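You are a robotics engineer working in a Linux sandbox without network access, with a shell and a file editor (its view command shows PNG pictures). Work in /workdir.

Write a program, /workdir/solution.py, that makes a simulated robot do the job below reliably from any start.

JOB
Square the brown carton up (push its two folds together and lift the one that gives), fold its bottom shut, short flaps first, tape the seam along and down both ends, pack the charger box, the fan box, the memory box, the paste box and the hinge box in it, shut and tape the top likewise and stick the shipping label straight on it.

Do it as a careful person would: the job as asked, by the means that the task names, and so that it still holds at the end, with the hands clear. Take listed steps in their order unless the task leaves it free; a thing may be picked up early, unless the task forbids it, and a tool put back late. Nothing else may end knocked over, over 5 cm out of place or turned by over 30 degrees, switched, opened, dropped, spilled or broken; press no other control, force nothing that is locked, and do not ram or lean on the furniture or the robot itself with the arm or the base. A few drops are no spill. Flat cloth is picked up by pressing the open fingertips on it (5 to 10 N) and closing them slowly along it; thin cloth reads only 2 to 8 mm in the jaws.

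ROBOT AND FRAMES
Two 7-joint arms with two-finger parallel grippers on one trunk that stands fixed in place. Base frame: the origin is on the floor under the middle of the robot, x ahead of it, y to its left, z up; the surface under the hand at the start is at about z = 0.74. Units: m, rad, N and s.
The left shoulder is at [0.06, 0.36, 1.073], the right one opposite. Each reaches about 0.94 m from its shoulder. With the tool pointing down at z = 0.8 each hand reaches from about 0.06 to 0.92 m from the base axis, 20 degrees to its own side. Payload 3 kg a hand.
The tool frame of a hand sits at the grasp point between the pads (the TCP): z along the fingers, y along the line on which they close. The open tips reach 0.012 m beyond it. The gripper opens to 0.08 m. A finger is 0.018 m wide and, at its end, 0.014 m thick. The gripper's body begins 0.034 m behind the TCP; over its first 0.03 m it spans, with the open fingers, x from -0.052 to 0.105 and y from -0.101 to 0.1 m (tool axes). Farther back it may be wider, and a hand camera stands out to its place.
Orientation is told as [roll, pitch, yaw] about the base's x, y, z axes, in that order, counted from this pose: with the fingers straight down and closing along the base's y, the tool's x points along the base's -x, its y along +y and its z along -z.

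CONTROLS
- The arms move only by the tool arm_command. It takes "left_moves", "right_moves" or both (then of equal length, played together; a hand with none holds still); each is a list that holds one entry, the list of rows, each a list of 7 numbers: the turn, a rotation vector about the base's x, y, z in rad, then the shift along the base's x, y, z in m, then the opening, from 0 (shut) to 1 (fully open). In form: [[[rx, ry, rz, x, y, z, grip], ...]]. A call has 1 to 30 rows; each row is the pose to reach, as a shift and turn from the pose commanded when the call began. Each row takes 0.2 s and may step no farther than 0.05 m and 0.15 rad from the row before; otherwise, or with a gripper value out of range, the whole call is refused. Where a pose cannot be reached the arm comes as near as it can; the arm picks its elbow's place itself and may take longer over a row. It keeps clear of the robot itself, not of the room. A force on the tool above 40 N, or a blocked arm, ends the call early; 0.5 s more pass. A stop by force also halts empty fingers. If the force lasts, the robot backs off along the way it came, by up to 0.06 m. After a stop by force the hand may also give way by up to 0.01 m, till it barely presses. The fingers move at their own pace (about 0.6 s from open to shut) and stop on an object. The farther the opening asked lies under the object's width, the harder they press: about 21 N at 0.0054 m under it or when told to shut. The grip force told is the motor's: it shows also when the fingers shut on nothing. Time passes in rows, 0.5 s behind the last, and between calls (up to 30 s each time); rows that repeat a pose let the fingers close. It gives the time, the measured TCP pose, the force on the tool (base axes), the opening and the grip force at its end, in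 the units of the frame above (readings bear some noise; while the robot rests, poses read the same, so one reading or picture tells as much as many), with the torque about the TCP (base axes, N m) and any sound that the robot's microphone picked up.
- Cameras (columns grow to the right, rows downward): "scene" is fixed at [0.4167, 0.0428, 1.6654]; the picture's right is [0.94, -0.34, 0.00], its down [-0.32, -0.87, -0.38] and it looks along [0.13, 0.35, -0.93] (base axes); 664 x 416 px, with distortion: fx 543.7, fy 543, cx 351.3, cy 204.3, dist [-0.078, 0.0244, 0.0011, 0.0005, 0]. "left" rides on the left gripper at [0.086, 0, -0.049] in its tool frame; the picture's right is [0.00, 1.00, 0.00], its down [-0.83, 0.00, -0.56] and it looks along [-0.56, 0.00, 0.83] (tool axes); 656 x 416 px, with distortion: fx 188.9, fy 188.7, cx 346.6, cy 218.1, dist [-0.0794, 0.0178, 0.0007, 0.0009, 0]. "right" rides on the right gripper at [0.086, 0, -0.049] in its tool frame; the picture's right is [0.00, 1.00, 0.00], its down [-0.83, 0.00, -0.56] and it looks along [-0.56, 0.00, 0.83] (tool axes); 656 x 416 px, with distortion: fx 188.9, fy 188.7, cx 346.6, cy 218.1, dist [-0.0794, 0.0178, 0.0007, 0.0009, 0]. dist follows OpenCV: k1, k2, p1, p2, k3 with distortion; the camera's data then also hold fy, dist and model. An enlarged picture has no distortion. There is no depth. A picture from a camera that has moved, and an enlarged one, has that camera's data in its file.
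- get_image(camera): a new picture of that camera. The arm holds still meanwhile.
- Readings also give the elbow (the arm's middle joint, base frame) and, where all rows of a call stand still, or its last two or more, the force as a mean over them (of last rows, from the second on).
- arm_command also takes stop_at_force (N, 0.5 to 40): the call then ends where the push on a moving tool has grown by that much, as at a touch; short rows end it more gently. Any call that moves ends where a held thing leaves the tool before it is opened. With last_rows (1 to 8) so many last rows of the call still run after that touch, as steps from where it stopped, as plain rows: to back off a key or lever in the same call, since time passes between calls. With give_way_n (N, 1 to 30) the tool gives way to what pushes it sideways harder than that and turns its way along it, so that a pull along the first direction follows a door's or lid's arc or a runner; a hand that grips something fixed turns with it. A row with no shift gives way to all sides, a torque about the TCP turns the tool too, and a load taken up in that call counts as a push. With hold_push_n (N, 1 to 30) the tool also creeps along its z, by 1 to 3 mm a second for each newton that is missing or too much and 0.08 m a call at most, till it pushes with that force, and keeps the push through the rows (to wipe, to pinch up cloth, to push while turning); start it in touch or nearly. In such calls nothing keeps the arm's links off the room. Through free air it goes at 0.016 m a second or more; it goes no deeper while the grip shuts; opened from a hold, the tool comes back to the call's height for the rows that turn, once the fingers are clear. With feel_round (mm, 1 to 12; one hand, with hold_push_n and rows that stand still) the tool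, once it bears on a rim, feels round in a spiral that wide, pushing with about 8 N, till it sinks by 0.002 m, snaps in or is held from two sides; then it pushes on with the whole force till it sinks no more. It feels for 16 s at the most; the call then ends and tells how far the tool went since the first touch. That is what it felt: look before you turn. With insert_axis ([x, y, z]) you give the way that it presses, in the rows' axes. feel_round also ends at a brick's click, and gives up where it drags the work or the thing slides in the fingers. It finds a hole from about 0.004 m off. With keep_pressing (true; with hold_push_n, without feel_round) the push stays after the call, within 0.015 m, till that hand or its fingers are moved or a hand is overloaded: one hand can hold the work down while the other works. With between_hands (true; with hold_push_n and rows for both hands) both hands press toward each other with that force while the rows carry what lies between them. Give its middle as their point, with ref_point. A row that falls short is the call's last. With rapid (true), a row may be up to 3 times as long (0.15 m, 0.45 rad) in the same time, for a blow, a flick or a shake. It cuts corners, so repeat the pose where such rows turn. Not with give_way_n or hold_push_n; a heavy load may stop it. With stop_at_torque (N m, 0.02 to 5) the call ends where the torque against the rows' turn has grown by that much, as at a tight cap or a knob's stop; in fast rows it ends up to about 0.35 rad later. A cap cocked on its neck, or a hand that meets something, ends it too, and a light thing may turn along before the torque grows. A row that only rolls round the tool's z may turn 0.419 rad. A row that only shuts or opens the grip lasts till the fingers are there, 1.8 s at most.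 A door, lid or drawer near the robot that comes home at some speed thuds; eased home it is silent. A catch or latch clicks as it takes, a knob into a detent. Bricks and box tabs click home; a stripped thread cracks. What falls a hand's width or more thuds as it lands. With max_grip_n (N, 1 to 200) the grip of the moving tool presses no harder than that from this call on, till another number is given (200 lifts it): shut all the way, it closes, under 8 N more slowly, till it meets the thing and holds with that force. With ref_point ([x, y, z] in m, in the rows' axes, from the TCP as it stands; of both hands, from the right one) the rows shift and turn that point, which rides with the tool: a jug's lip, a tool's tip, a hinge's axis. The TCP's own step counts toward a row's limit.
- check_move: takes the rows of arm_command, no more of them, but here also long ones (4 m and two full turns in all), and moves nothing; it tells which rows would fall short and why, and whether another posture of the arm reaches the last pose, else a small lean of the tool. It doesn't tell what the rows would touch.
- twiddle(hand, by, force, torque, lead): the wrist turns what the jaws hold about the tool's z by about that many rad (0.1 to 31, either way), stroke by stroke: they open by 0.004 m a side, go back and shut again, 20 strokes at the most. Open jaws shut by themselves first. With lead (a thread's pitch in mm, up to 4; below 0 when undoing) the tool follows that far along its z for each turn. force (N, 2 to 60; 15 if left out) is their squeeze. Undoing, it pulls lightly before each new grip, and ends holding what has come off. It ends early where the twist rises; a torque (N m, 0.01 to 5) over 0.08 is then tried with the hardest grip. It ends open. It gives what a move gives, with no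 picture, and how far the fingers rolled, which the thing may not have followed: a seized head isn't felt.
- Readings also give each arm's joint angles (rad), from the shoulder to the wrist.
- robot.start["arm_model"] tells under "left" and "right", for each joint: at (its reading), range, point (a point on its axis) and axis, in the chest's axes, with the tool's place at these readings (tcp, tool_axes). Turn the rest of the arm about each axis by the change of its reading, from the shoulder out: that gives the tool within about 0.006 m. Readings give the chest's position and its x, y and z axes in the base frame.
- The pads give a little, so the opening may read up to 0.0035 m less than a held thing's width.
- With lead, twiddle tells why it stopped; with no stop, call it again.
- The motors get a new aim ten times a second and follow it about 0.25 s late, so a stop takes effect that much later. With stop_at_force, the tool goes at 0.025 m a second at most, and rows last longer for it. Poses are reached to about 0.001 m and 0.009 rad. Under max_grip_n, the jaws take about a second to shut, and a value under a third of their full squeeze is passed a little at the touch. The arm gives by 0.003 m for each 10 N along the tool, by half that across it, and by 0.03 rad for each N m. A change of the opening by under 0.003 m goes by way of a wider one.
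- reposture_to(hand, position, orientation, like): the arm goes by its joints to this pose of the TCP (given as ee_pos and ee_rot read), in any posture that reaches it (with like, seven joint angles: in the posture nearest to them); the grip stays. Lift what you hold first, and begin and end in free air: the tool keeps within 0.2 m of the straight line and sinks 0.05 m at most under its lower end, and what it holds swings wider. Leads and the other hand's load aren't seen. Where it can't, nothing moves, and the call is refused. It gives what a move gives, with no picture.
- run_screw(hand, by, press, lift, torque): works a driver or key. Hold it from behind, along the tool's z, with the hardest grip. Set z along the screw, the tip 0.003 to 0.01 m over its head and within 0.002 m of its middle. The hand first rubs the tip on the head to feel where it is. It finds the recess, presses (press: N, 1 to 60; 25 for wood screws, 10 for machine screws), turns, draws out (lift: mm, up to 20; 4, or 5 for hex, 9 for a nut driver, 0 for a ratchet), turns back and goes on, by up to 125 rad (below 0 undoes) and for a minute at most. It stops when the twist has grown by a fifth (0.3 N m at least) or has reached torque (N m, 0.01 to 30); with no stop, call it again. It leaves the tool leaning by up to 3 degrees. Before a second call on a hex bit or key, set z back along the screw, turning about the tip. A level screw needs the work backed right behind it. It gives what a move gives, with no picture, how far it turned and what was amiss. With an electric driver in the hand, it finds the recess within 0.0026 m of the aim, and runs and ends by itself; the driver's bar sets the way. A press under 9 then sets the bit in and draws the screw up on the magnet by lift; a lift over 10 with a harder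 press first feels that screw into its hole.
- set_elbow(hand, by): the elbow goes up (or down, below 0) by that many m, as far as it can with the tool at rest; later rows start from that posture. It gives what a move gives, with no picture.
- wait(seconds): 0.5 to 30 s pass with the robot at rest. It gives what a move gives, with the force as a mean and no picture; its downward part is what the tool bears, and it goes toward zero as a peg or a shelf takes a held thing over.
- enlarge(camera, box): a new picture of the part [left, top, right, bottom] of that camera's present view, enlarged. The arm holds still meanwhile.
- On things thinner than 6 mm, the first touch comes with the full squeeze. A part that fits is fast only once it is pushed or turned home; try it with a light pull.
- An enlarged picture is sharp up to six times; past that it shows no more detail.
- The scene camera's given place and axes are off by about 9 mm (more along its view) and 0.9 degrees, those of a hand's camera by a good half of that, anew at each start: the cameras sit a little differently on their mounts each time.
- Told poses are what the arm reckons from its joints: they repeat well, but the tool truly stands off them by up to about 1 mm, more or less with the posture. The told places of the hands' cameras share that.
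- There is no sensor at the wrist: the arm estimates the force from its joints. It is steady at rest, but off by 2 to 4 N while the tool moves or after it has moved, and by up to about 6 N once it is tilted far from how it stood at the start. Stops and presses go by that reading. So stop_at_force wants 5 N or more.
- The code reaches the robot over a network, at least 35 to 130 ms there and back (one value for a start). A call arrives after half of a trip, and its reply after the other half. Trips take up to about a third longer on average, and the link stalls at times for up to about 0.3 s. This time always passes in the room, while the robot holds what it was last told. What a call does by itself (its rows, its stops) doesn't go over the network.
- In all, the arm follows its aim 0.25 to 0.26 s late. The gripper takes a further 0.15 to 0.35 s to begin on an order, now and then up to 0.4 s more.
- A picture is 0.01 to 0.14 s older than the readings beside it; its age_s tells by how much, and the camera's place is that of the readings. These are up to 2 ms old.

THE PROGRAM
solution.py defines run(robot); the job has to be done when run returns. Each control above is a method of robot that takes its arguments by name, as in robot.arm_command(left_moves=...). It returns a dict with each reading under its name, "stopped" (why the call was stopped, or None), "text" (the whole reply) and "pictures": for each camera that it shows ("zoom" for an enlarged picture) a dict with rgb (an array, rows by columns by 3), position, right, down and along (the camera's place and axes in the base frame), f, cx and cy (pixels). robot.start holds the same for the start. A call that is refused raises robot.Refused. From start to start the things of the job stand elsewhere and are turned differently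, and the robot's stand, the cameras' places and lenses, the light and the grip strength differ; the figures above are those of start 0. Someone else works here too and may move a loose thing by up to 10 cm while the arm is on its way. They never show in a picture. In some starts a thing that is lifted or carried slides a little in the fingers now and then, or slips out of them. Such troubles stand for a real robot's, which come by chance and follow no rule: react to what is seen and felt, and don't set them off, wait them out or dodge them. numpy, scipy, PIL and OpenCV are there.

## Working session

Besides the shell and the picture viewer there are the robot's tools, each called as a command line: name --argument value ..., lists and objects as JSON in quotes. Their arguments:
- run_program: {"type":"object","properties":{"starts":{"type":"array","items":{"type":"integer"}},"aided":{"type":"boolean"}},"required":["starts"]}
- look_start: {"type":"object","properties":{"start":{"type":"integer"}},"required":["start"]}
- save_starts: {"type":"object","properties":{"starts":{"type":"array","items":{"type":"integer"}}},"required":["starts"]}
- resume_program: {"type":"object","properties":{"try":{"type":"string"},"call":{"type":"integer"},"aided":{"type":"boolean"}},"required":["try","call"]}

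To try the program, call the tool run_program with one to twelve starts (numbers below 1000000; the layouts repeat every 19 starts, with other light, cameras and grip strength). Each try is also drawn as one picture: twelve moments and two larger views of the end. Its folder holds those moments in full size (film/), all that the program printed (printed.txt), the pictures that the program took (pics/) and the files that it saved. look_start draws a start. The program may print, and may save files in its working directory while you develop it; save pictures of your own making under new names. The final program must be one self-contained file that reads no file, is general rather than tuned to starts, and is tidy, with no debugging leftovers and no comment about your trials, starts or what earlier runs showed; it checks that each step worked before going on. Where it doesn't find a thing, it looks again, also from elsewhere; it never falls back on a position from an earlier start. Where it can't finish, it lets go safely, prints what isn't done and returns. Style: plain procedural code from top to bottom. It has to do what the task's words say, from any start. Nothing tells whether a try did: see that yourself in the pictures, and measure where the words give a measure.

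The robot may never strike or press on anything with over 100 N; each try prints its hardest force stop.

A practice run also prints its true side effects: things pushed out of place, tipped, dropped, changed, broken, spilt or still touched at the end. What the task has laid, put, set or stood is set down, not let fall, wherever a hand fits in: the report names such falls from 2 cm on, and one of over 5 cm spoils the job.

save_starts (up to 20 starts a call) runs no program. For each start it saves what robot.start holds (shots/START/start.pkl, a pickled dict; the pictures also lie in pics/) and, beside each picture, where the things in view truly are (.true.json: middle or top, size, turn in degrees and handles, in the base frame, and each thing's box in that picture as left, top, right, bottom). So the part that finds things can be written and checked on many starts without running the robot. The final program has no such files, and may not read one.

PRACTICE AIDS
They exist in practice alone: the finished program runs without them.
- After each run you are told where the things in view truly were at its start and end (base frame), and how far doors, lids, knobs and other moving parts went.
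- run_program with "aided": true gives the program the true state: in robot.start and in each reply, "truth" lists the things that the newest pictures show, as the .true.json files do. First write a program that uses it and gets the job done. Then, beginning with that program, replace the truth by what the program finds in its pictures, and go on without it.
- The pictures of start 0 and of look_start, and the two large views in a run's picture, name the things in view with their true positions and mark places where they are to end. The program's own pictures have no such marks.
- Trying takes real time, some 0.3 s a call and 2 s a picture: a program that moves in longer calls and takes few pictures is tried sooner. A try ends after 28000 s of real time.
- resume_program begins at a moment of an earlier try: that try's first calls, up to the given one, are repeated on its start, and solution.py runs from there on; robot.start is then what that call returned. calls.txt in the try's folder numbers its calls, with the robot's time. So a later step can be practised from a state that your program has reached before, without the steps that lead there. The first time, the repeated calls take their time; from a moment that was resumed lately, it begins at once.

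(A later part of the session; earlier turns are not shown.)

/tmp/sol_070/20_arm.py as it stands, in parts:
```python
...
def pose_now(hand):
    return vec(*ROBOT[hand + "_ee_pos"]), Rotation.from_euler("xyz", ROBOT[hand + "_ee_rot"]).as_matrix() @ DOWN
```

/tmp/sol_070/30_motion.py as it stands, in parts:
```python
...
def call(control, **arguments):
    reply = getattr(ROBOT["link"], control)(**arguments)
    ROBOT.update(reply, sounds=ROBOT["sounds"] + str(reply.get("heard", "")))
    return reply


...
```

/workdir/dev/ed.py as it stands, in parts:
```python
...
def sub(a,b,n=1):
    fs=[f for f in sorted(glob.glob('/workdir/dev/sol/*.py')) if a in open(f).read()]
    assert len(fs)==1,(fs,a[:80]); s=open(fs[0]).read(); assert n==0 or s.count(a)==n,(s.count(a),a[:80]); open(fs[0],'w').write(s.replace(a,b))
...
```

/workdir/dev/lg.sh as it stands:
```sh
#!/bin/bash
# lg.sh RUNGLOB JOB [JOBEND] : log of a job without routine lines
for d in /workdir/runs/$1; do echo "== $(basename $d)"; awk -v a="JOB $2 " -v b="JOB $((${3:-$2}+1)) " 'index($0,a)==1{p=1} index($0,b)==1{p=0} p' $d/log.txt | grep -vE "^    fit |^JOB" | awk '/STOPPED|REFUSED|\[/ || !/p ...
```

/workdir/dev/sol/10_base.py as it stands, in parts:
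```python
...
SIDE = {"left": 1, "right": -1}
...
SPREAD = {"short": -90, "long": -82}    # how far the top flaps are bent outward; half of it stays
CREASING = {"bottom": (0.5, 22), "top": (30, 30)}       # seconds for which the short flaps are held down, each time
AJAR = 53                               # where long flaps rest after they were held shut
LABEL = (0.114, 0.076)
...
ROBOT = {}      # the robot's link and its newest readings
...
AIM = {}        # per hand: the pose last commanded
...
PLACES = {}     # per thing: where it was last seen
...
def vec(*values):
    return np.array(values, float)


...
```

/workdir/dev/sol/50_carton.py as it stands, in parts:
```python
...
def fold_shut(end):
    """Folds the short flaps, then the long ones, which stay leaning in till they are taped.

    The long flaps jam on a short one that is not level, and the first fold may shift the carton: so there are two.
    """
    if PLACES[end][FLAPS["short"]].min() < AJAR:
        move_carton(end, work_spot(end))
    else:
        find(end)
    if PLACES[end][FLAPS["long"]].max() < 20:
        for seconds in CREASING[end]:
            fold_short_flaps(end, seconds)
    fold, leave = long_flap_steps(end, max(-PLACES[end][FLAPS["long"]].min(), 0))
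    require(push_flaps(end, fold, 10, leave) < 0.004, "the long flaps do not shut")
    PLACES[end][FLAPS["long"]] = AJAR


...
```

```bash
cd /workdir && dev/lg.sh 071_start114 2 | grep -E "locate|shows|push_flaps:4"; cat dev/x_mid.py; cat dev/build.py | head -40; python3 dev/build.py resume=070_start110:10 last=10
```

```text
    locate True bottom (0.4179,0.2138,41.1,-9.5,-0.9,1.6,1.3) ERR(10,9) 0.1 bbf=0 bw=79 fbf=0 lbf=0 lw=101 rbf=0 rw=101 
    locate True bottom (0.4667,0.2160,13.5,-6.7,1.8,0.6,0.6,0.6) ERR(11,3) 1.5 bbf=-0 bw=82 fbf=-0 lbf=0 lw=98 rbf=0 rw=98 
#64 t194 mv push_flaps:4 |l e(-1,-1,1) F(-4,0,5) o80.0 |r e(2,0,2) F(6,3,4) o80.0
    locate True bottom (0.4737,0.2174,13.7,0.4,88.1,88.4,-0.6) ERR(1,-1) 0.7 bbf=-0 btf=1 bw=89 fbf=-0 lbf=72 lw=91 rbf=89 rw=91 
    shows bottom 0.04 
    shows bottom 0.01 
#75 t213 mv push_flaps:4 |l e(-1,-1,1) F(-4,0,6) o80.0 |r e(1,0,1) F(1,3,3) o79.8
    locate True bottom (0.4741,0.2171,14.0,0.8,88.5,88.5,-0.5) ERR(0,-1) 1.0 bbf=-0 btf=1 bw=90 fbf=-0 lbf=90 lw=90 rbf=89 rw=90 
    shows bottom 0.04 
    shows bottom 0.00 
#86 t254 mv push_flaps:4 |l e(1,-1,4) F(0,-3,13) o32.3 |r e(0,2,5) F(2,3,8) o32.1
def _patch():
    LIFTED['gun'] = PLACES['gun']; _D['n'] = 434
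    call('wait', seconds=1)
    for h in SIDE: AIM[h] = (*pose_now(h), ROBOT[h + '_opening'] / .08)
    _let_go()
"""build.py final | build.py [last=N] [snap=1] [resume=RUNDIR:JOB] [extra=file]"""
import sys,glob,pickle,base64,py_compile
src=''.join(open(f).read() for f in sorted(glob.glob('/workdir/dev/sol/*.py')))
if 'final' not in sys.argv:
    o=dict(a.split('=') for a in sys.argv[1:]); opt={'first':0,'last':int(o.get('last',99)),'snap':int(o.get('snap',1)),'png':int(o.get('png',0))}; state=''
    opt.update(peek=o.get('peek','').split(','),rows=int(o.get('rows',30)),size=float(o.get('size',.55)))
    if 'resume' in o:
        d,j=o['resume'].split(':'); d=glob.glob('/workdir/runs/'+d)[0]; D=pickle.load(open(d+'/dev.pkl','rb')); s=dict(D['states'][int(j)],start=D['start']); opt['first']=int(j)
        import json,numpy as np
        s['start'].setdefault('scene',{k:np.array(v) for k,v in json.load(open(d+'/pics/000_scene.json')).items()}) if 'scene' not in s['start'] else 0
        state=base64.b64encode(pickle.dumps(s)).decode(); print('resume',d,'call',s['n'],'t',s['ROBOT']['time_s'],open(d+'/calls.txt').read().splitlines()[s['n']-2:s['n']+1])
    src+='\n_OPT = %r\n_STATE = %r\n'%(opt,state)+(open(o['extra']).read() if 'extra' in o else '')+open('/workdir/dev/devtail.py').read()
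open('/workdir/solution.py','w').write(src); py_compile.compile('/workdir/solution.py',doraise=True); print(len(src.splitlines()),'lines')
resume /workdir/runs/070_start110 call 343 t 696.1 ['342 694.7 s arm_command', '343 696.1 s arm_command', '344 715.6 s reposture_to']
1858 lines
```

resume_program --try "070_start110" --call 343 --aided true

```text
start 110: the program ran to its end; ended at 872 s after 45 calls; force stops 0; side effects: none; picture: runs/072_start110/film.png
truly, at the start (base frame, m): charger box middle [0.734, 0.406, 0.755], turned 30.0 degrees; brown carton inside top [0.479, 0.162, 0.818], turned -112.0 degrees; fan box middle [0.739, 0.249, 0.751], turned 142.0 degrees; memory box middle [0.719, 0.146, 0.749], turned 80.0 degrees; paste box middle [0.737, 0.062, 0.752], turned -5.0 degrees; hinge box middle [0.643, 0.0, 0.752], turned 90.0 degrees; shipping label middle [0.53, 0.407, 0.815], turned -84.0 degrees; brown carton back top flap middle [0.537, -0.023, 0.751], turned to 0.0 degrees (shut 90.0, open 0.0); label feeder middle [0.556, 0.409, 0.777], turned -84.0 degrees; brown carton right top flap middle [0.52, -0.054, 0.744], turned to -0.0 degrees (shut 90.0, open 0.0); brown carton back wall middle [0.46, 0.009, 0.751], turned to 178.0 degrees (shut 90.0, open 0.0); red tape gun middle [0.552, -0.161, 0.769], turned 10.0 degrees; brown carton right wall middle [0.446, -0.024, 0.744], turned to 2.0 degrees (shut 90.0, open 0.0); brown carton front top flap middle [0.593, 0.116, 0.742], turned to 0.0 degrees (shut 90.0, open 0.0); brown carton left top flap middle [0.603, 0.15, 0.748], turned to 0.0 degrees (shut 90.0, open 0.0); brown carton left bottom flap middle [0.455, 0.21, 0.748], turned to 0.0 degrees (shut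 90.0, open 0.0)
truly, at the end (base frame, m): brown carton middle [0.498, 0.163, 0.787], turned 12.0 degrees; charger box middle [0.523, 0.1, 0.758], turned 102.0 degrees; fan box middle [0.517, 0.097, 0.784], turned -78.0 degrees; paste box middle [0.465, 0.089, 0.759], turned -84.0 degrees; hinge box middle [0.518, 0.1, 0.807], turned -78.0 degrees; shipping label middle [0.53, 0.407, 0.815], turned -84.0 degrees; brown carton front top flap middle [0.504, 0.133, 0.856], turned to 52.9 degrees (shut 90.0, open 0.0); brown carton back top flap middle [0.524, 0.043, 0.856], turned to 53.0 degrees (shut 90.0, open 0.0); brown carton left top flap middle [0.442, 0.073, 0.831], turned to 87.4 degrees (shut 90.0, open 0.0); brown carton right top flap middle [0.586, 0.103, 0.83], turned to 88.9 degrees (shut 90.0, open 0.0); brown carton back wall middle [0.53, 0.013, 0.787], turned to 90.3 degrees (shut 90.0, open 0.0); brown carton left wall middle [0.404, 0.066, 0.787], turned to 89.7 degrees (shut 90.0, open 0.0); brown carton back bottom flap middle [0.522, 0.05, 0.742], turned to 90.0 degrees (shut 90.0, open 0.0); brown carton left bottom flap middle [0.442, 0.073, 0.745], turned to 89.7 degrees (shut 90.0, open 0.0); red tape gun middle [0.553, -0.159, 0.769], turned 10.0 degrees; label feeder middle [0.556, 0.409, 0.777], turned -84.0 degrees
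truly, parts that move: brown carton back top flap turns from 90 (shut) to 0 (open) degrees: 0 at the start, -81 to 90.3 on the way, 53 at the end; brown carton right top flap turns from 90 (shut) to 0 (open) degrees: -0 at the start, -90.2 to 146.4 on the way, 88.9 at the end; brown carton back wall turns from 90 (shut) to 0 (open) degrees: 178 at the start, 45 to 178 on the way, 90.3 at the end; brown carton right wall turns from 90 (shut) to 0 (open) degrees: 2 at the start, 2 to 135 on the way, 89.7 at the end; brown carton front top flap turns from 90 (shut) to 0 (open) degrees: 0 at the start, -81 to 90.3 on the way, 52.9 at the end; brown carton left top flap turns from 90 (shut) to 0 (open) degrees: 0 at the start, -90.2 to 139.1 on the way, 87.4 at the end; brown carton left bottom flap turns from 90 (shut) to 0 (open) degrees: 0 at the start, 0 to 140.8 on the way, 89.7 at the end; brown carton front bottom flap turns from 90 (shut) to 0 (open) degrees: 0 at the start, -0.4 to 90.4 on the way, 90 at the end
```

```bash
cd /workdir && dev/lg.sh 072_start110 10 | grep -E "locate|shows|push_flaps:4"; python3 dev/tab.py '070_*'
```

```text
    locate True top (0.4404,0.1209,89.5,-47.4,-48.1,-42.8,-42.3) ERR(1,0) -0.5 btf=-42 bw=90 ftf=-42 ltf=-48 lw=90 rtf=-48 rw=90 
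    locate True top (0.5149,0.0880,11.9,0.3,-37.6,-36.2,-42.9,-43.3) ERR(1,0) -0.1 btf=-42 bw=90 ftf=-42 ltf=-37 lw=90 rtf=-37 
#363 t762 mv push_flaps:4 |l e(-2,-1,2) F(-5,1,6) o80.1 |r e(4,1,5) F(7,3,8) o80.1
    locate True top (0.5146,0.0877,11.7,0.1,89.7,83.2,-42.9,-43.3) ERR(1,0) -0.3 btf=-42 bw=90 ftf=-42 ltf=84 lw=90 rtf=89 
    shows top 0.00 
    shows top 0.00 
#374 t810 mv push_flaps:4 |l e(-1,-1,3) F(-4,-1,8) o80.1 |r e(4,1,6) F(7,1,11) o80.1
    locate True top (0.5142,0.0878,11.5,89.3,83.3,-42.9,-43.1) ERR(0,0) -0.5 btf=-42 bw=90 ftf=-42 ltf=84 lw=90 rtf=89 
    shows top 0.00 
    shows top 0.00 
#385 t860 mv push_flaps:4 |l e(1,-1,5) F(0,0,9) o32.1 |r e(0,1,5) F(-1,0,12) o32.3
```

View /workdir/v/a.png

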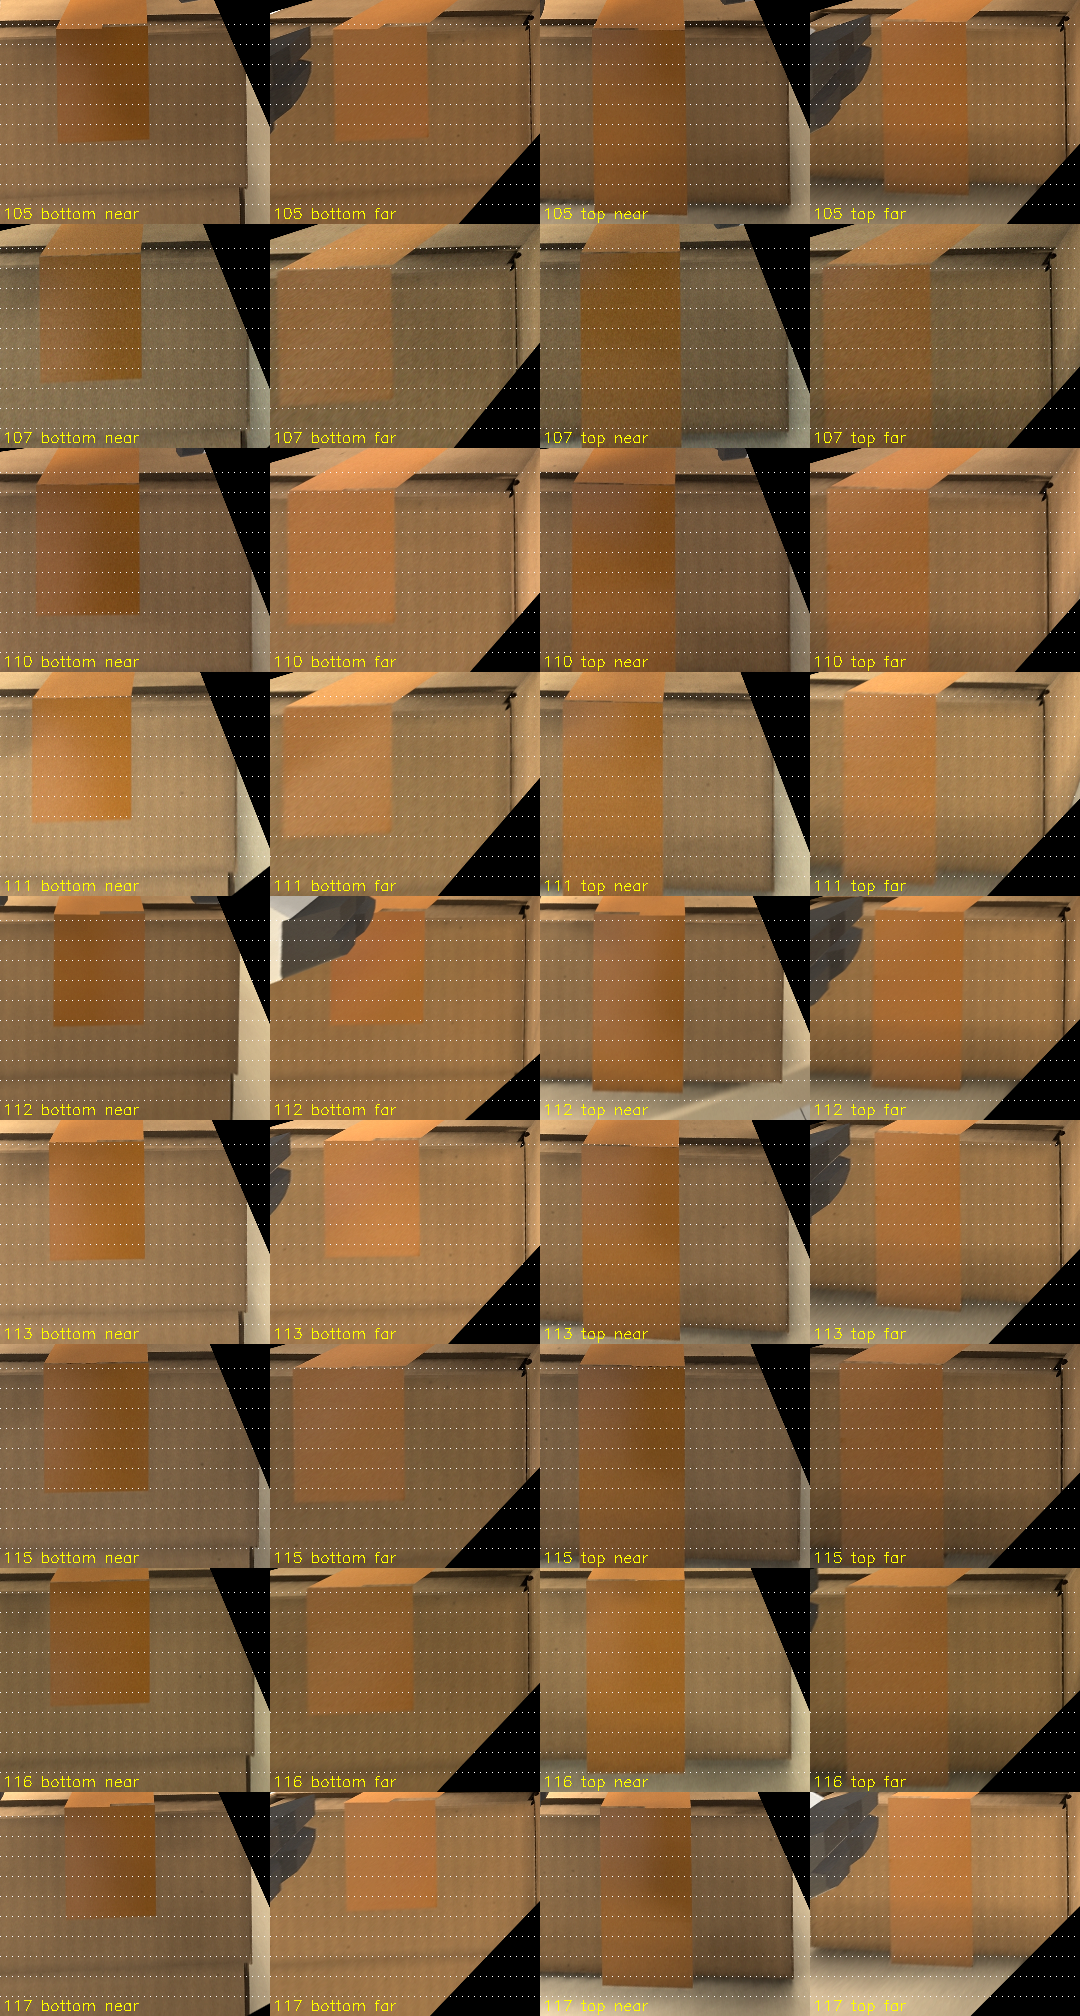

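```bash
cd /workdir/dev && python3 - <<'EOF'
from ed import *
sub('''CREASING = {"bottom": (0.5, 22), "top": (30, 30)}       # seconds for which the short flaps are held down, each time
''', '')
sub('for seconds in CREASING[end]:', 'for seconds in (0.5, 22):')
EOF
cat sol/45_find.py
```

```text
def shows(views, name, parts, behind=()):
    """The share of the parts' pixels that have the thing's colour, leaving out those that others cover."""
    votes = np.concatenate([likeness(view, name)[(paint(view, parts) > paint(view, behind)) & (view["free"] > 0)]
                            for view in views])
    return np.sum(votes > 0) / max(len(votes), 20)


# ---------------------------------------------------------------- finding

# Poses to look from: distance from the table's near edge, height, yaw and lean.
LOOKS = ((0.13, 0.4, 90, 0), (0.1, 0.37, 0, 15), (0.22, 0.33, 30, 30), (0.27, 0.38, 160, 0))
SEEN = 0.38     # the least share of a thing's outline that has to show


def look(ahead, height, yaw, lean):
    """Views of both hands' cameras from above the table."""
    x, y, _ = spot(ahead, -0.04)
    prepare(both(lambda side: look_pose(side, min(x, 0.64), y + 0.2 * side, height, yaw, lean)))
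    return [take_view(hand) for hand in SIDE]


def yaws_of(name, yaw):
    return np.arange(0, 180, 10) if name in BOXES else yaw + np.arange(-40, 41, 5)


def ways_to_lie(name):
    """A thing's last place on each side that it may have fallen on."""
    if name == "gun":
        rises = (0, 0.025, *(HINGE[end]["long"] for end in HINGE if end in PLACES))
        ways = [*itertools.product((0, 180), [0], rises), *GUN_ON_EDGE]
        return [vec(*spot(0.3, 0, yaw), *way) for yaw in range(0, 360, 90) for way in ways]
    return [vec(*PLACES[name][:3], *np.take(BOXES[name], order)) for order in ((0, 1, 2), (0, 2, 1), (1, 2, 0))]


def locate(name, views, reach=0.12):
    """Updates the place of a thing that is within reach of where it was, or fell; tells whether it was seen."""
    lasts, reach = (ways_to_lie(name), 0.45) if name in LIFTED else ([PLACES[name]], reach)
    guesses = [PLACES[name]] + [search(views, name, last, reach, yaws_of(name, last[2])) for last in lasts]
    place, quality = max((fit(views, {name: guess})[name] for guess in guesses), key=lambda result: result[1])
    if quality >= SEEN:
        PLACES[name] = place
    return quality >= SEEN


def find(name):
    """Looks for a thing from one side after another; gives the views that show it."""
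    views = []
    for pose in LOOKS:
        views += look(*pose)
        if locate(name, views, 0.12 if len(views) == 2 else 0.45):
            return views
    raise Trouble(f"the {name} is not to be seen")


def look_closely(name, hand):
    """The place of a thing as a hand near it sees it, provided that it still lies where it was."""
    place = PLACES[name]
    seen, quality = fit([take_view(hand)], {name: place})[name]
    require(quality >= SEEN and distance(place, seen) < 0.015 and abs(seen[2] - place[2]) < 10, f"the {name} has moved")
    return (place + seen) / 2 if distance(place, seen) < 0.007 else seen


def survey():
    """Finds the table and all things on it, and with them the errors of the cameras' mounts."""
    PLACES["table"] = vec(0.7, (AIM["left"][0][1] + AIM["right"][0][1]) / 2 - 0.05, 0)
    views = look(*LOOKS[1])
    grid = table_grid(PLACES["table"], 0.65, 0.005)
    plan = sum(sample(likeness(view, "table"), project(view, grid)) for view in views) > 0.5
    rows, columns = np.flatnonzero(plan.sum(1) > 60), np.flatnonzero(plan.sum(0) > 30)
    require(len(rows) and len(columns), "the table is not to be seen")
    corner = grid[rows[0], columns[-1]]
    PLACES["table"] = vec(corner[0] + TABLE_SIZE[0] / 2, corner[1] - TABLE_SIZE[1] / 2, 0)

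    for pose in (*LOOKS[2:], LOOKS[0]):
        views += look(*pose)
    PLACES["leaflet"] = search(views, "leaflet", spot(0.45, 0), 0.12, np.arange(-12, 13, 3))
    for name, sizes in {"gun": (0, 0, 0), "label": FEEDER[2:], "flat": (), **BOXES}.items():
        PLACES[name] = search(views[:4], name, vec(*spot(0.3, 0), *sizes), 0.4, yaws_of(name, 0))
    found = {}
    for names in [("label", *BOXES)] * 3 + [("gun",), ("flat",), ("leaflet",)]:
        found.update(fit(views, {name: PLACES[name] for name in names}, calibrate=len(names) > 1))
        PLACES.update({name: place for name, (place, _) in found.items()})
    for name, (_, quality) in found.items():
        if quality < SEEN and name != "leaflet":
            find(name)
    PLACES["feeder"] = PLACES["label"]
```

```bash
cd /workdir && cat > dev/x_mid2.py <<'EOF'
def _patch():
    PLACES['bottom'] = vec(0.4760,0.2166,13.8,0.4,87.8,88.3,-0.9,0.1); _D['n'] = 83
    call('wait', seconds=1)
    for h in SIDE: AIM[h] = (*pose_now(h), ROBOT[h + '_opening'] / .08)
EOF
python3 dev/build.py resume=070_start114:2 last=2 extra=dev/x_mid2.py
```

```text
resume /workdir/runs/070_start114 call 46 t 134.7 ['45 134.8 s get_image', '46 134.9 s get_image', '47 154.6 s reposture_to']
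1861 lines
```

resume_program --try "070_start114" --call 83 --aided true

```text
start 114: the program ran to its end; ended at 332 s after 35 calls; force stops 1, the hardest at 50 N; side effects: none; picture: runs/073_start114/film.png
truly, at the start (base frame, m): charger box middle [0.693, 0.482, 0.755], turned -118.0 degrees; brown carton inside top [0.461, 0.328, 0.818], turned -86.0 degrees; fan box middle [0.666, 0.35, 0.751], turned -119.0 degrees; memory box middle [0.695, 0.254, 0.749], turned -87.0 degrees; paste box middle [0.771, 0.342, 0.752], turned 101.0 degrees; hinge box middle [0.692, 0.128, 0.752], turned -57.0 degrees; shipping label middle [0.421, 0.53, 0.815], turned -75.0 degrees; red tape gun middle [0.552, -0.061, 0.769], turned 10.0 degrees; label feeder middle [0.446, 0.537, 0.777], turned -75.0 degrees; brown carton left bottom flap middle [0.418, 0.361, 0.748], turned to 0.0 degrees (shut 90.0, open 0.0); brown carton front bottom flap middle [0.417, 0.325, 0.742], turned to 0.0 degrees (shut 90.0, open 0.0); brown carton left wall middle [0.498, 0.366, 0.748], turned to 2.0 degrees (shut 90.0, open 0.0); brown carton back top flap middle [0.594, 0.187, 0.751], turned to 0.0 degrees (shut 90.0, open 0.0); brown carton right wall middle [0.512, 0.146, 0.744], turned to 2.0 degrees (shut 90.0, open 0.0); brown carton back wall middle [0.51, 0.181, 0.751], turned to 178.0 degrees (shut 90.0, open 0.0); brown carton right bottom flap middle [0.433, 0.141, 0.744], turned to -0.0 degrees (shut 90.0, open 0.0)
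truly, at the end (base frame, m): brown carton middle [0.462, 0.311, 0.861], turned -164.0 degrees; charger box middle [0.693, 0.482, 0.755], turned -118.0 degrees; brown carton inside top [0.483, 0.237, 0.901], turned -164.0 degrees; fan box middle [0.666, 0.35, 0.751], turned -119.0 degrees; memory box middle [0.695, 0.254, 0.749], turned -87.0 degrees; paste box middle [0.771, 0.342, 0.752], turned 101.0 degrees; hinge box middle [0.692, 0.128, 0.752], turned -57.0 degrees; shipping label middle [0.421, 0.53, 0.815], turned -75.0 degrees; brown carton front bottom flap middle [0.471, 0.282, 0.93], turned to 53.0 degrees (shut 90.0, open 0.0); brown carton back bottom flap middle [0.491, 0.191, 0.93], turned to 52.8 degrees (shut 90.0, open 0.0); brown carton left bottom flap middle [0.551, 0.258, 0.904], turned to 88.7 degrees (shut 90.0, open 0.0); brown carton right bottom flap middle [0.409, 0.215, 0.896], turned to 100.5 degrees (shut 90.0, open 0.0); brown carton back wall middle [0.499, 0.162, 0.861], turned to 92.2 degrees (shut 90.0, open 0.0); brown carton left wall middle [0.588, 0.267, 0.861], turned to 87.8 degrees (shut 90.0, open 0.0); brown carton right wall middle [0.373, 0.206, 0.861], turned to 87.8 degrees (shut 90.0, open 0.0); brown carton back top flap middle [0.499, 0.162, 0.778], turned to 0.2 degrees (shut 90.0, open 0.0)
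truly, parts that move: brown carton left bottom flap turns from 90 (shut) to 0 (open) degrees: 0 at the start, 0 to 146.5 on the way, 88.7 at the end; brown carton front bottom flap turns from 90 (shut) to 0 (open) degrees: 0 at the start, -0.5 to 90.3 on the way, 53 at the end; brown carton left wall turns from 90 (shut) to 0 (open) degrees: 2 at the start, 2 to 100.6 on the way, 87.8 at the end; brown carton back top flap turns from 90 (shut) to 0 (open) degrees: 0 at the start, 0 to 1.4 on the way, 0.2 at the end; brown carton right wall turns from 90 (shut) to 0 (open) degrees: 2 at the start, 2 to 100.6 on the way, 87.8 at the end; brown carton back wall turns from 90 (shut) to 0 (open) degrees: 178 at the start, 79.4 to 178 on the way, 92.2 at the end; brown carton right bottom flap turns from 90 (shut) to 0 (open) degrees: -0 at the start, -0 to 164.9 on the way, 100.5 at the end; brown carton back bottom flap turns from 90 (shut) to 0 (open) degrees: 0 at the start, -0.2 to 90.3 on the way, 52.8 at the end
```

```bash
cd /workdir && dev/lg.sh 073_start114 2 | grep -E "locate|shows|push_flaps:4|TROUB"
```

```text
    locate True bottom (0.4773,0.2342,15.1,1.5,85.8,87.2,6.6,8.1) ERR(-1,-1) 1.1 bbf=8 bw=90 fbf=8 lbf=81 lw=90 rbf=100 rw=90 
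#93 t259 mv push_flaps:4 |l e(0,0,1) F(-2,-2,7) o80.0 |r e(0,0,1) F(3,0,1) o79.8
    locate True bottom (0.4787,0.2344,15.2,1.8,88.0,89.1,6.7,8.0) ERR(-1,-1) 1.2 bbf=8 bw=91 fbf=8 lbf=85 lw=89 rbf=101 rw=89 
    shows bottom 0.02 
    shows bottom 0.00 
#104 t276 mv push_flaps:4 |l e(-1,0,1) F(-4,-1,5) o80.0 |r e(0,0,1) F(3,4,3) o80.0
    locate True bottom (0.4802,0.2349,15.6,2.2,88.1,89.0,7.1,7.9) ERR(-2,-1) 0.6 bbf=8 bw=91 fbf=8 lbf=88 lw=89 rbf=101 rw=89 
    shows bottom 0.01 
    shows bottom 0.00 
#115 t318 mv push_flaps:4 |l e(0,-1,4) F(1,-3,13) o32.3 |r e(0,2,6) F(-1,3,9) o32.3
```

```bash
cd /workdir && python3 dev/build.py final && python3 -m pyflakes solution.py 2>&1 | head; rm -rf /tmp/sol_074; cp -r dev/sol /tmp/sol_074
```

```text
1724 lines
python3.13: No module named pyflakes
```

run_program --starts '[120,121,122,123,124,125,126,127,128,129,130,131]'

```text
start 120: the program ran to its end; ended at 954 s after 417 calls; force stops 0; side effects: none; picture: runs/074_start120/film.png
truly, at the start (base frame, m): charger box middle [0.683, 0.391, 0.755], turned 0.0 degrees; brown carton inside top [0.476, 0.176, 0.818], turned -111.0 degrees; fan box middle [0.726, 0.243, 0.751], turned -53.0 degrees; memory box middle [0.694, 0.128, 0.749], turned -86.0 degrees; paste box middle [0.756, 0.124, 0.752], turned -90.0 degrees; hinge box middle [0.661, 0.012, 0.752], turned -23.0 degrees; shipping label middle [0.45, 0.432, 0.815], turned -99.0 degrees; label feeder middle [0.475, 0.428, 0.777], turned -99.0 degrees; brown carton right wall middle [0.446, -0.011, 0.744], turned to 2.0 degrees (shut 90.0, open 0.0); brown carton back wall middle [0.459, 0.022, 0.751], turned to 178.0 degrees (shut 90.0, open 0.0); brown carton right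 bottom flap middle [0.372, 0.018, 0.744], turned to -0.0 degrees (shut 90.0, open 0.0); brown carton back bottom flap middle [0.381, 0.052, 0.751], turned to 0.0 degrees (shut 90.0, open 0.0); brown carton right top flap middle [0.521, -0.04, 0.744], turned to -0.0 degrees (shut 90.0, open 0.0); brown carton back top flap middle [0.537, -0.008, 0.751], turned to 0.0 degrees (shut 90.0, open 0.0); red tape gun middle [0.552, -0.161, 0.769], turned 10.0 degrees; brown carton left bottom flap middle [0.451, 0.223, 0.748], turned to 0.0 degrees (shut 90.0, open 0.0)
truly, at the end (base frame, m): brown carton middle [0.502, 0.161, 0.787], turned 11.0 degrees; shipping label middle [0.51, 0.122, 0.835], turned -79.0 degrees; brown carton back top flap middle [0.526, 0.048, 0.833], turned to 90.3 degrees (shut 90.0, open 0.0); brown carton left top flap middle [0.445, 0.071, 0.829], turned to 90.0 degrees (shut 90.0, open 0.0); brown carton front top flap middle [0.509, 0.123, 0.833], turned to 90.3 degrees (shut 90.0, open 0.0); brown carton back wall middle [0.533, 0.01, 0.787], turned to 90.7 degrees (shut 90.0, open 0.0); brown carton right top flap middle [0.59, 0.1, 0.829], turned to 90.0 degrees (shut 90.0, open 0.0); label feeder middle [0.475, 0.428, 0.777], turned -99.0 degrees; red tape gun middle [0.553, -0.157, 0.769], turned 10.0 degrees; brown carton left wall middle [0.408, 0.064, 0.787], turned to 89.3 degrees (shut 90.0, open 0.0); brown carton right wall middle [0.627, 0.107, 0.787], turned to 89.3 degrees (shut 90.0, open 0.0)
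truly, parts that move: brown carton right wall turns from 90 (shut) to 0 (open) degrees: 2 at the start, 2 to 135 on the way, 89.3 at the end; brown carton back wall turns from 90 (shut) to 0 (open) degrees: 178 at the start, 45 to 178 on the way, 90.7 at the end; brown carton right bottom flap turns from 90 (shut) to 0 (open) degrees: -0 at the start, -0 to 149 on the way, 89.7 at the end; brown carton back bottom flap turns from 90 (shut) to 0 (open) degrees: 0 at the start, -0.3 to 90.4 on the way, 90 at the end; brown carton right top flap turns from 90 (shut) to 0 (open) degrees: -0 at the start, -90.1 to 146.4 on the way, 90 at the end; brown carton back top flap turns from 90 (shut) to 0 (open) degrees: 0 at the start, -80.9 to 90.3 on the way, 90.3 at the end; brown carton left bottom flap turns from 90 (shut) to 0 (open) degrees: 0 at the start, 0 to 151.2 on the way, 89.7 at the end; brown carton front bottom flap turns from 90 (shut) to 0 (open) degrees: 0 at the start, 0 to 90.4 on the way, 90 at the end
The carton is packed, taped and labelled.

start 121: the program ran to its end; ended at 959 s after 424 calls; force stops 0; side effects: none; picture: runs/074_start121/film.png
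truly, at the start (base frame, m): brown carton middle [0.536, 0.172, 0.742], turned -77.0 degrees; charger box middle [0.628, 0.445, 0.755], turned -50.0 degrees; brown carton inside top [0.497, 0.164, 0.818], turned -77.0 degrees; fan box middle [0.752, 0.233, 0.751], turned -162.0 degrees; memory box middle [0.698, 0.135, 0.749], turned -89.0 degrees; paste box middle [0.765, 0.103, 0.752], turned 90.0 degrees; hinge box middle [0.766, 0.0, 0.752], turned 84.0 degrees; shipping label middle [0.416, 0.42, 0.815], turned -100.0 degrees; label feeder middle [0.442, 0.415, 0.777], turned -100.0 degrees; brown carton back top flap middle [0.65, 0.044, 0.751], turned to 0.0 degrees (shut 90.0, open 0.0); brown carton back wall middle [0.569, 0.026, 0.751], turned to 178.0 degrees (shut 90.0, open 0.0); red tape gun middle [0.552, -0.161, 0.769], turned 10.0 degrees; brown carton back bottom flap middle [0.487, 0.008, 0.751], turned to 0.0 degrees (shut 90.0, open 0.0); brown carton left bottom flap middle [0.45, 0.189, 0.748], turned to 0.0 degrees (shut 90.0, open 0.0); brown carton left wall middle [0.528, 0.207, 0.748], turned to 2.0 degrees (shut 90.0, open 0.0); brown carton front top flap middle [0.618, 0.19, 0.742], turned to 0.0 degrees (shut 90.0, open 0.0)
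truly, at the end (base frame, m): brown carton middle [0.476, 0.176, 0.787], turned 12.0 degrees; shipping label middle [0.485, 0.138, 0.835], turned -78.0 degrees; brown carton front top flap middle [0.484, 0.139, 0.833], turned to 90.3 degrees (shut 90.0, open 0.0); brown carton back top flap middle [0.503, 0.064, 0.833], turned to 90.3 degrees (shut 90.0, open 0.0); brown carton left top flap middle [0.421, 0.086, 0.829], turned to 90.0 degrees (shut 90.0, open 0.0); brown carton right top flap middle [0.565, 0.117, 0.829], turned to 90.0 degrees (shut 90.0, open 0.0); brown carton back wall middle [0.511, 0.027, 0.787], turned to 91.0 degrees (shut 90.0, open 0.0); label feeder middle [0.442, 0.415, 0.777], turned -100.0 degrees; red tape gun middle [0.566, -0.17, 0.769], turned 13.0 degrees; brown carton left wall middle [0.384, 0.077, 0.787], turned to 89.0 degrees (shut 90.0, open 0.0); brown carton right wall middle [0.603, 0.125, 0.787], turned to 89.0 degrees (shut 90.0, open 0.0)
truly, parts that move: brown carton back top flap turns from 90 (shut) to 0 (open) degrees: 0 at the start, -80.4 to 90.4 on the way, 90.3 at the end; brown carton back wall turns from 90 (shut) to 0 (open) degrees: 178 at the start, 45 to 178 on the way, 91 at the end; brown carton back bottom flap turns from 90 (shut) to 0 (open) degrees: 0 at the start, -0.2 to 90.3 on the way, 90 at the end; brown carton left bottom flap turns from 90 (shut) to 0 (open) degrees: 0 at the start, 0 to 148.8 on the way, 89.7 at the end; brown carton left wall turns from 90 (shut) to 0 (open) degrees: 2 at the start, 2 to 135 on the way, 89 at the end; brown carton front top flap turns from 90 (shut) to 0 (open) degrees: 0 at the start, -81 to 90.4 on the way, 90.3 at the end; brown carton left top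 flap turns from 90 (shut) to 0 (open) degrees: 0 at the start, -89.8 to 136.8 on the way, 90 at the end; brown carton front bottom flap turns from 90 (shut) to 0 (open) degrees: 0 at the start, -0.5 to 90.3 on the way, 90 at the end
The carton is packed, taped and labelled.

start 122: the program ran to its end; ended at 938 s after 415 calls; force stops 0; side effects: none; picture: runs/074_start122/film.png
truly, at the start (base frame, m): charger box middle [0.661, 0.237, 0.755], turned 88.0 degrees; brown carton inside top [0.448, 0.208, 0.818], turned -96.0 degrees; fan box middle [0.733, 0.195, 0.751], turned -175.0 degrees; memory box middle [0.712, 0.11, 0.749], turned -15.0 degrees; paste box middle [0.711, 0.033, 0.752], turned 3.0 degrees; hinge box middle [0.71, -0.023, 0.752], turned -13.0 degrees; shipping label middle [0.551, 0.442, 0.815], turned -103.0 degrees; brown carton left bottom flap middle [0.412, 0.247, 0.748], turned to 0.0 degrees (shut 90.0, open 0.0); brown carton front bottom flap middle [0.404, 0.212, 0.742], turned to 0.0 degrees (shut 90.0, open 0.0); brown carton left wall middle [0.491, 0.238, 0.748], turned to 2.0 degrees (shut 90.0, open 0.0); label feeder middle [0.576, 0.436, 0.777], turned -103.0 degrees; brown carton back top flap middle [0.555, 0.046, 0.751], turned to 0.0 degrees (shut 90.0, open 0.0); brown carton right top flap middle [0.547, 0.011, 0.744], turned to -0.0 degrees (shut 90.0, open 0.0); red tape gun middle [0.552, -0.161, 0.769], turned 10.0 degrees; brown carton left top flap middle [0.571, 0.23, 0.748], turned to 0.0 degrees (shut 90.0, open 0.0); carton leaflet middle [0.907, 0.041, 0.873], turned -85.0 degrees
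truly, at the end (base frame, m): brown carton middle [0.496, 0.177, 0.787], turned 12.0 degrees; shipping label middle [0.506, 0.138, 0.835], turned -78.0 degrees; brown carton front top flap middle [0.504, 0.139, 0.833], turned to 90.3 degrees (shut 90.0, open 0.0); brown carton back top flap middle [0.521, 0.064, 0.833], turned to 90.2 degrees (shut 90.0, open 0.0); brown carton right top flap middle [0.585, 0.117, 0.829], turned to 90.0 degrees (shut 90.0, open 0.0); brown carton left top flap middle [0.441, 0.087, 0.829], turned to 90.0 degrees (shut 90.0, open 0.0); brown carton back wall middle [0.529, 0.027, 0.787], turned to 90.6 degrees (shut 90.0, open 0.0); red tape gun middle [0.555, -0.158, 0.769], turned 10.0 degrees; label feeder middle [0.576, 0.436, 0.777], turned -103.0 degrees; brown carton left wall middle [0.403, 0.078, 0.787], turned to 89.4 degrees (shut 90.0, open 0.0); brown carton right wall middle [0.622, 0.125, 0.787], turned to 89.4 degrees (shut 90.0, open 0.0)
truly, parts that move: brown carton left bottom flap turns from 90 (shut) to 0 (open) degrees: 0 at the start, 0 to 151 on the way, 89.7 at the end; brown carton front bottom flap turns from 90 (shut) to 0 (open) degrees: 0 at the start, -0.2 to 90.3 on the way, 90 at the end; brown carton left wall turns from 90 (shut) to 0 (open) degrees: 2 at the start, 2 to 135 on the way, 89.4 at the end; brown carton back top flap turns from 90 (shut) to 0 (open) degrees: 0 at the start, -80.6 to 90.3 on the way, 90.2 at the end; brown carton right top flap turns from 90 (shut) to 0 (open) degrees: -0 at the start, -90.4 to 146.5 on the way, 90 at the end; brown carton left top flap turns from 90 (shut) to 0 (open) degrees: 0 at the start, -90.5 to 139 on the way, 90 at the end; brown carton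 front top flap turns from 90 (shut) to 0 (open) degrees: 0 at the start, -80.6 to 90.3 on the way, 90.3 at the end; brown carton right wall turns from 90 (shut) to 0 (open) degrees: 2 at the start, 2 to 135 on the way, 89.4 at the end
The carton is packed, taped and labelled.

start 123: the program ran to its end; ended at 1065 s after 484 calls; force stops 1, the hardest at 40 N; side effects: none; picture: runs/074_start123/film.png
truly, at the start (base frame, m): charger box middle [0.69, 0.435, 0.755], turned -115.0 degrees; brown carton inside top [0.484, 0.294, 0.818], turned -102.0 degrees; fan box middle [0.716, 0.255, 0.751], turned -127.0 degrees; memory box middle [0.684, 0.166, 0.749], turned 9.0 degrees; paste box middle [0.692, 0.085, 0.752], turned -24.0 degrees; hinge box middle [0.741, 0.016, 0.752], turned 1.0 degrees; shipping label middle [0.541, 0.493, 0.815], turned -96.0 degrees; brown carton left bottom flap middle [0.452, 0.337, 0.748], turned to 0.0 degrees (shut 90.0, open 0.0); brown carton front bottom flap middle [0.441, 0.303, 0.742], turned to 0.0 degrees (shut 90.0, open 0.0); brown carton right bottom flap middle [0.406, 0.121, 0.744], turned to -0.0 degrees (shut 90.0, open 0.0); brown carton back bottom flap middle [0.41, 0.156, 0.751], turned to 0.0 degrees (shut 90.0, open 0.0); brown carton right wall middle [0.484, 0.104, 0.744], turned to 2.0 degrees (shut 90.0, open 0.0); brown carton back wall middle [0.492, 0.139, 0.751], turned to 178.0 degrees (shut 90.0, open 0.0); label feeder middle [0.566, 0.491, 0.777], turned -96.0 degrees; brown carton left wall middle [0.53, 0.32, 0.748], turned to 2.0 degrees (shut 90.0, open 0.0); brown carton right top flap middle [0.562, 0.088, 0.744], turned to -0.0 degrees (shut 90.0, open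 0.0)
truly, at the end (base frame, m): brown carton middle [0.453, 0.209, 0.787], turned 16.0 degrees; shipping label middle [0.466, 0.172, 0.835], turned -74.0 degrees; brown carton back top flap middle [0.487, 0.099, 0.833], turned to 90.3 degrees (shut 90.0, open 0.0); brown carton left top flap middle [0.404, 0.115, 0.829], turned to 90.0 degrees (shut 90.0, open 0.0); brown carton front top flap middle [0.464, 0.173, 0.833], turned to 90.3 degrees (shut 90.0, open 0.0); brown carton back wall middle [0.497, 0.062, 0.787], turned to 90.7 degrees (shut 90.0, open 0.0); brown carton right top flap middle [0.546, 0.156, 0.829], turned to 90.0 degrees (shut 90.0, open 0.0); red tape gun middle [0.554, -0.11, 0.769], turned 10.0 degrees; label feeder middle [0.566, 0.491, 0.777], turned -96.0 degrees; brown carton left wall middle [0.368, 0.104, 0.787], turned to 89.3 degrees (shut 90.0, open 0.0); brown carton right wall middle [0.583, 0.167, 0.787], turned to 89.3 degrees (shut 90.0, open 0.0)
truly, parts that move: brown carton left bottom flap turns from 90 (shut) to 0 (open) degrees: 0 at the start, 0 to 148.6 on the way, 89.7 at the end; brown carton front bottom flap turns from 90 (shut) to 0 (open) degrees: 0 at the start, -0.2 to 90.3 on the way, 90 at the end; brown carton right bottom flap turns from 90 (shut) to 0 (open) degrees: -0 at the start, -0 to 148.4 on the way, 89.7 at the end; brown carton back bottom flap turns from 90 (shut) to 0 (open) degrees: 0 at the start, -0.2 to 90.3 on the way, 90 at the end; brown carton right wall turns from 90 (shut) to 0 (open) degrees: 2 at the start, 2 to 135 on the way, 89.3 at the end; brown carton back wall turns from 90 (shut) to 0 (open) degrees: 178 at the start, 45 to 178 on the way, 90.7 at the end; brown carton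 left wall turns from 90 (shut) to 0 (open) degrees: 2 at the start, 2 to 135 on the way, 89.3 at the end; brown carton right top flap turns from 90 (shut) to 0 (open) degrees: -0 at the start, -90.1 to 146.4 on the way, 90 at the end
Trouble in taping the top: stopped in row 8 (right hand): the held thing left the tool; the commanded pose is now the measured one.
Trouble in sticking the label on: stopped in row 1 (left hand): the force on the tool passed its limit at 40 N (the readings are from after the stop); the commanded pose is now the measured one.
The carton is packed, taped and labelled.

start 124: the program ran to its end; ended at 935 s after 404 calls; force stops 0; side effects: none; picture: runs/074_start124/film.png
truly, at the start (base frame, m): brown carton middle [0.47, 0.203, 0.742], turned -75.0 degrees; charger box middle [0.746, 0.383, 0.755], turned 171.0 degrees; brown carton inside top [0.431, 0.193, 0.818], turned -75.0 degrees; fan box middle [0.692, 0.242, 0.751], turned -162.0 degrees; memory box middle [0.726, 0.136, 0.749], turned -178.0 degrees; paste box middle [0.654, 0.109, 0.752], turned -91.0 degrees; hinge box middle [0.761, 0.041, 0.752], turned 13.0 degrees; shipping label middle [0.438, 0.448, 0.815], turned -86.0 degrees; red tape gun middle [0.552, -0.161, 0.769], turned 10.0 degrees; brown carton back wall middle [0.509, 0.059, 0.751], turned to 178.0 degrees (shut 90.0, open 0.0); brown carton back top flap middle [0.59, 0.08, 0.751], turned to 0.0 degrees (shut 90.0, open 0.0); label feeder middle [0.464, 0.449, 0.777], turned -86.0 degrees; brown carton back bottom flap middle [0.428, 0.037, 0.751], turned to 0.0 degrees (shut 90.0, open 0.0); brown carton left wall middle [0.461, 0.237, 0.748], turned to 2.0 degrees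 (shut 90.0, open 0.0); brown carton left bottom flap middle [0.383, 0.217, 0.748], turned to 0.0 degrees (shut 90.0, open 0.0); red plug middle [0.578, -0.311, 0.745], turned -90.0 degrees
truly, at the end (base frame, m): brown carton middle [0.47, 0.171, 0.787], turned 11.0 degrees; shipping label middle [0.479, 0.13, 0.835], turned -79.0 degrees; brown carton back top flap middle [0.494, 0.058, 0.833], turned to 90.3 degrees (shut 90.0, open 0.0); brown carton left top flap middle [0.414, 0.082, 0.829], turned to 90.0 degrees (shut 90.0, open 0.0); brown carton front top flap middle [0.477, 0.134, 0.833], turned to 90.3 degrees (shut 90.0, open 0.0); brown carton back wall middle [0.502, 0.021, 0.787], turned to 90.7 degrees (shut 90.0, open 0.0); brown carton right top flap middle [0.558, 0.11, 0.829], turned to 90.0 degrees (shut 90.0, open 0.0); label feeder middle [0.464, 0.449, 0.777], turned -86.0 degrees; red tape gun middle [0.553, -0.161, 0.769], turned 10.0 degrees; brown carton left wall middle [0.376, 0.074, 0.787], turned to 89.3 degrees (shut 90.0, open 0.0)
truly, parts that move: brown carton back wall turns from 90 (shut) to 0 (open) degrees: 178 at the start, 45 to 178 on the way, 90.7 at the end; brown carton back top flap turns from 90 (shut) to 0 (open) degrees: 0 at the start, -81.3 to 90.3 on the way, 90.3 at the end; brown carton back bottom flap turns from 90 (shut) to 0 (open) degrees: 0 at the start, -0.3 to 90.3 on the way, 90 at the end; brown carton left wall turns from 90 (shut) to 0 (open) degrees: 2 at the start, 2 to 135 on the way, 89.3 at the end; brown carton left bottom flap turns from 90 (shut) to 0 (open) degrees: 0 at the start, 0 to 149.8 on the way, 89.7 at the end; brown carton left top flap turns from 90 (shut) to 0 (open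) degrees: 0 at the start, -90.1 to 139.1 on the way, 90 at the end; brown carton front bottom flap turns from 90 (shut) to 0 (open) degrees: 0 at the start, -0.3 to 90.3 on the way, 90 at the end; brown carton front top flap turns from 90 (shut) to 0 (open) degrees: 0 at the start, -80.3 to 90.3 on the way, 90.3 at the end
The carton is packed, taped and labelled.

start 125: the program ran to its end; ended at 986 s after 419 calls; force stops 0; side effects: none; picture: runs/074_start125/film.png
truly, at the start (base frame, m): charger box middle [0.74, 0.43, 0.755], turned -105.0 degrees; brown carton inside top [0.481, 0.251, 0.818], turned -94.0 degrees; fan box middle [0.718, 0.297, 0.751], turned -64.0 degrees; memory box middle [0.769, 0.174, 0.749], turned -79.0 degrees; paste box middle [0.736, 0.086, 0.752], turned 26.0 degrees; hinge box middle [0.716, 0.016, 0.752], turned -9.0 degrees; shipping label middle [0.587, 0.506, 0.815], turned -104.0 degrees; brown carton back top flap middle [0.593, 0.092, 0.751], turned to 0.0 degrees (shut 90.0, open 0.0); red tape gun middle [0.602, -0.111, 0.769], turned 10.0 degrees; brown carton back wall middle [0.51, 0.098, 0.751], turned to 178.0 degrees (shut 90.0, open 0.0); brown carton front top flap middle [0.604, 0.242, 0.742], turned to 0.0 degrees (shut 90.0, open 0.0); brown carton back bottom flap middle [0.426, 0.104, 0.751], turned to 0.0 degrees (shut 90.0, open 0.0); brown carton left bottom flap middle [0.443, 0.288, 0.748], turned to 0.0 degrees (shut 90.0, open 0.0); carton leaflet middle [0.915, 0.186, 0.873], turned -89.0 degrees; brown carton left top flap middle [0.603, 0.277, 0.748], turned to 0.0 degrees (shut 90.0, open 0.0); label feeder middle [0.613, 0.499, 0.777], turned -104.0 degrees
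truly, at the end (base frame, m): brown carton middle [0.5, 0.218, 0.787], turned 12.0 degrees; shipping label middle [0.51, 0.18, 0.835], turned -78.0 degrees; brown carton back top flap middle [0.525, 0.105, 0.833], turned to 90.3 degrees (shut 90.0, open 0.0); brown carton front top flap middle [0.508, 0.181, 0.833], turned to 90.3 degrees (shut 90.0, open 0.0); brown carton left top flap middle [0.444, 0.128, 0.829], turned to 90.0 degrees (shut 90.0, open 0.0); brown carton back wall middle [0.533, 0.068, 0.787], turned to 90.6 degrees (shut 90.0, open 0.0); brown carton right top flap middle [0.588, 0.158, 0.829], turned to 90.0 degrees (shut 90.0, open 0.0); red tape gun middle [0.602, -0.107, 0.769], turned 10.0 degrees; label feeder middle [0.613, 0.499, 0.777], turned -104.0 degrees; brown carton left wall middle [0.407, 0.12, 0.787], turned to 89.4 degrees (shut 90.0, open 0.0)
truly, parts that move: brown carton back top flap turns from 90 (shut) to 0 (open) degrees: 0 at the start, -80 to 90.3 on the way, 90.3 at the end; brown carton back wall turns from 90 (shut) to 0 (open) degrees: 178 at the start, 45 to 178 on the way, 90.6 at the end; brown carton front top flap turns from 90 (shut) to 0 (open) degrees: 0 at the start, -80.8 to 90.3 on the way, 90.3 at the end; brown carton back bottom flap turns from 90 (shut) to 0 (open) degrees: 0 at the start, -0.4 to 90.3 on the way, 90 at the end; brown carton left bottom flap turns from 90 (shut) to 0 (open) degrees: 0 at the start, 0 to 147.8 on the way, 89.7 at the end; brown carton left top flap turns from 90 (shut) to 0 (open) degrees: 0 at the start, -89.9 to 139 on the way, 90 at the end; brown carton left wall turns from 90 (shut) to 0 (open) degrees: 2 at the start, 2 to 135 on the way, 89.4 at the end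; brown carton front bottom flap turns from 90 (shut) to 0 (open) degrees: 0 at the start, -0.1 to 90.3 on the way, 90 at the end
The carton is packed, taped and labelled.

start 126: the program ran to its end; ended at 1017 s after 453 calls; force stops 0; side effects: none; picture: runs/074_start126/film.png
truly, at the start (base frame, m): brown carton middle [0.43, 0.241, 0.742], turned -92.0 degrees; charger box middle [0.645, 0.482, 0.755], turned -15.0 degrees; brown carton inside top [0.39, 0.243, 0.818], turned -92.0 degrees; fan box middle [0.632, 0.368, 0.751], turned -165.0 degrees; memory box middle [0.61, 0.126, 0.749], turned 101.0 degrees; paste box middle [0.637, 0.253, 0.752], turned 35.0 degrees; hinge box middle [0.709, 0.04, 0.752], turned 34.0 degrees; shipping label middle [0.426, 0.458, 0.815], turned -84.0 degrees; label feeder middle [0.452, 0.461, 0.777], turned -84.0 degrees; red tape gun middle [0.502, -0.111, 0.769], turned 10.0 degrees; brown carton back top flap middle [0.508, 0.088, 0.751], turned to 0.0 degrees (shut 90.0, open 0.0); carton leaflet middle [0.866, 0.232, 0.873], turned -90.0 degrees; brown carton left bottom flap middle [0.351, 0.279, 0.748], turned to 0.0 degrees (shut 90.0, open 0.0); brown carton back wall middle [0.424, 0.091, 0.751], turned to 178.0 degrees (shut 90.0, open 0.0); brown carton left wall middle [0.431, 0.276, 0.748], turned to 2.0 degrees (shut 90.0, open 0.0); brown carton front top flap middle [0.513, 0.238, 0.742], turned to 0.0 degrees (shut 90.0, open 0.0)
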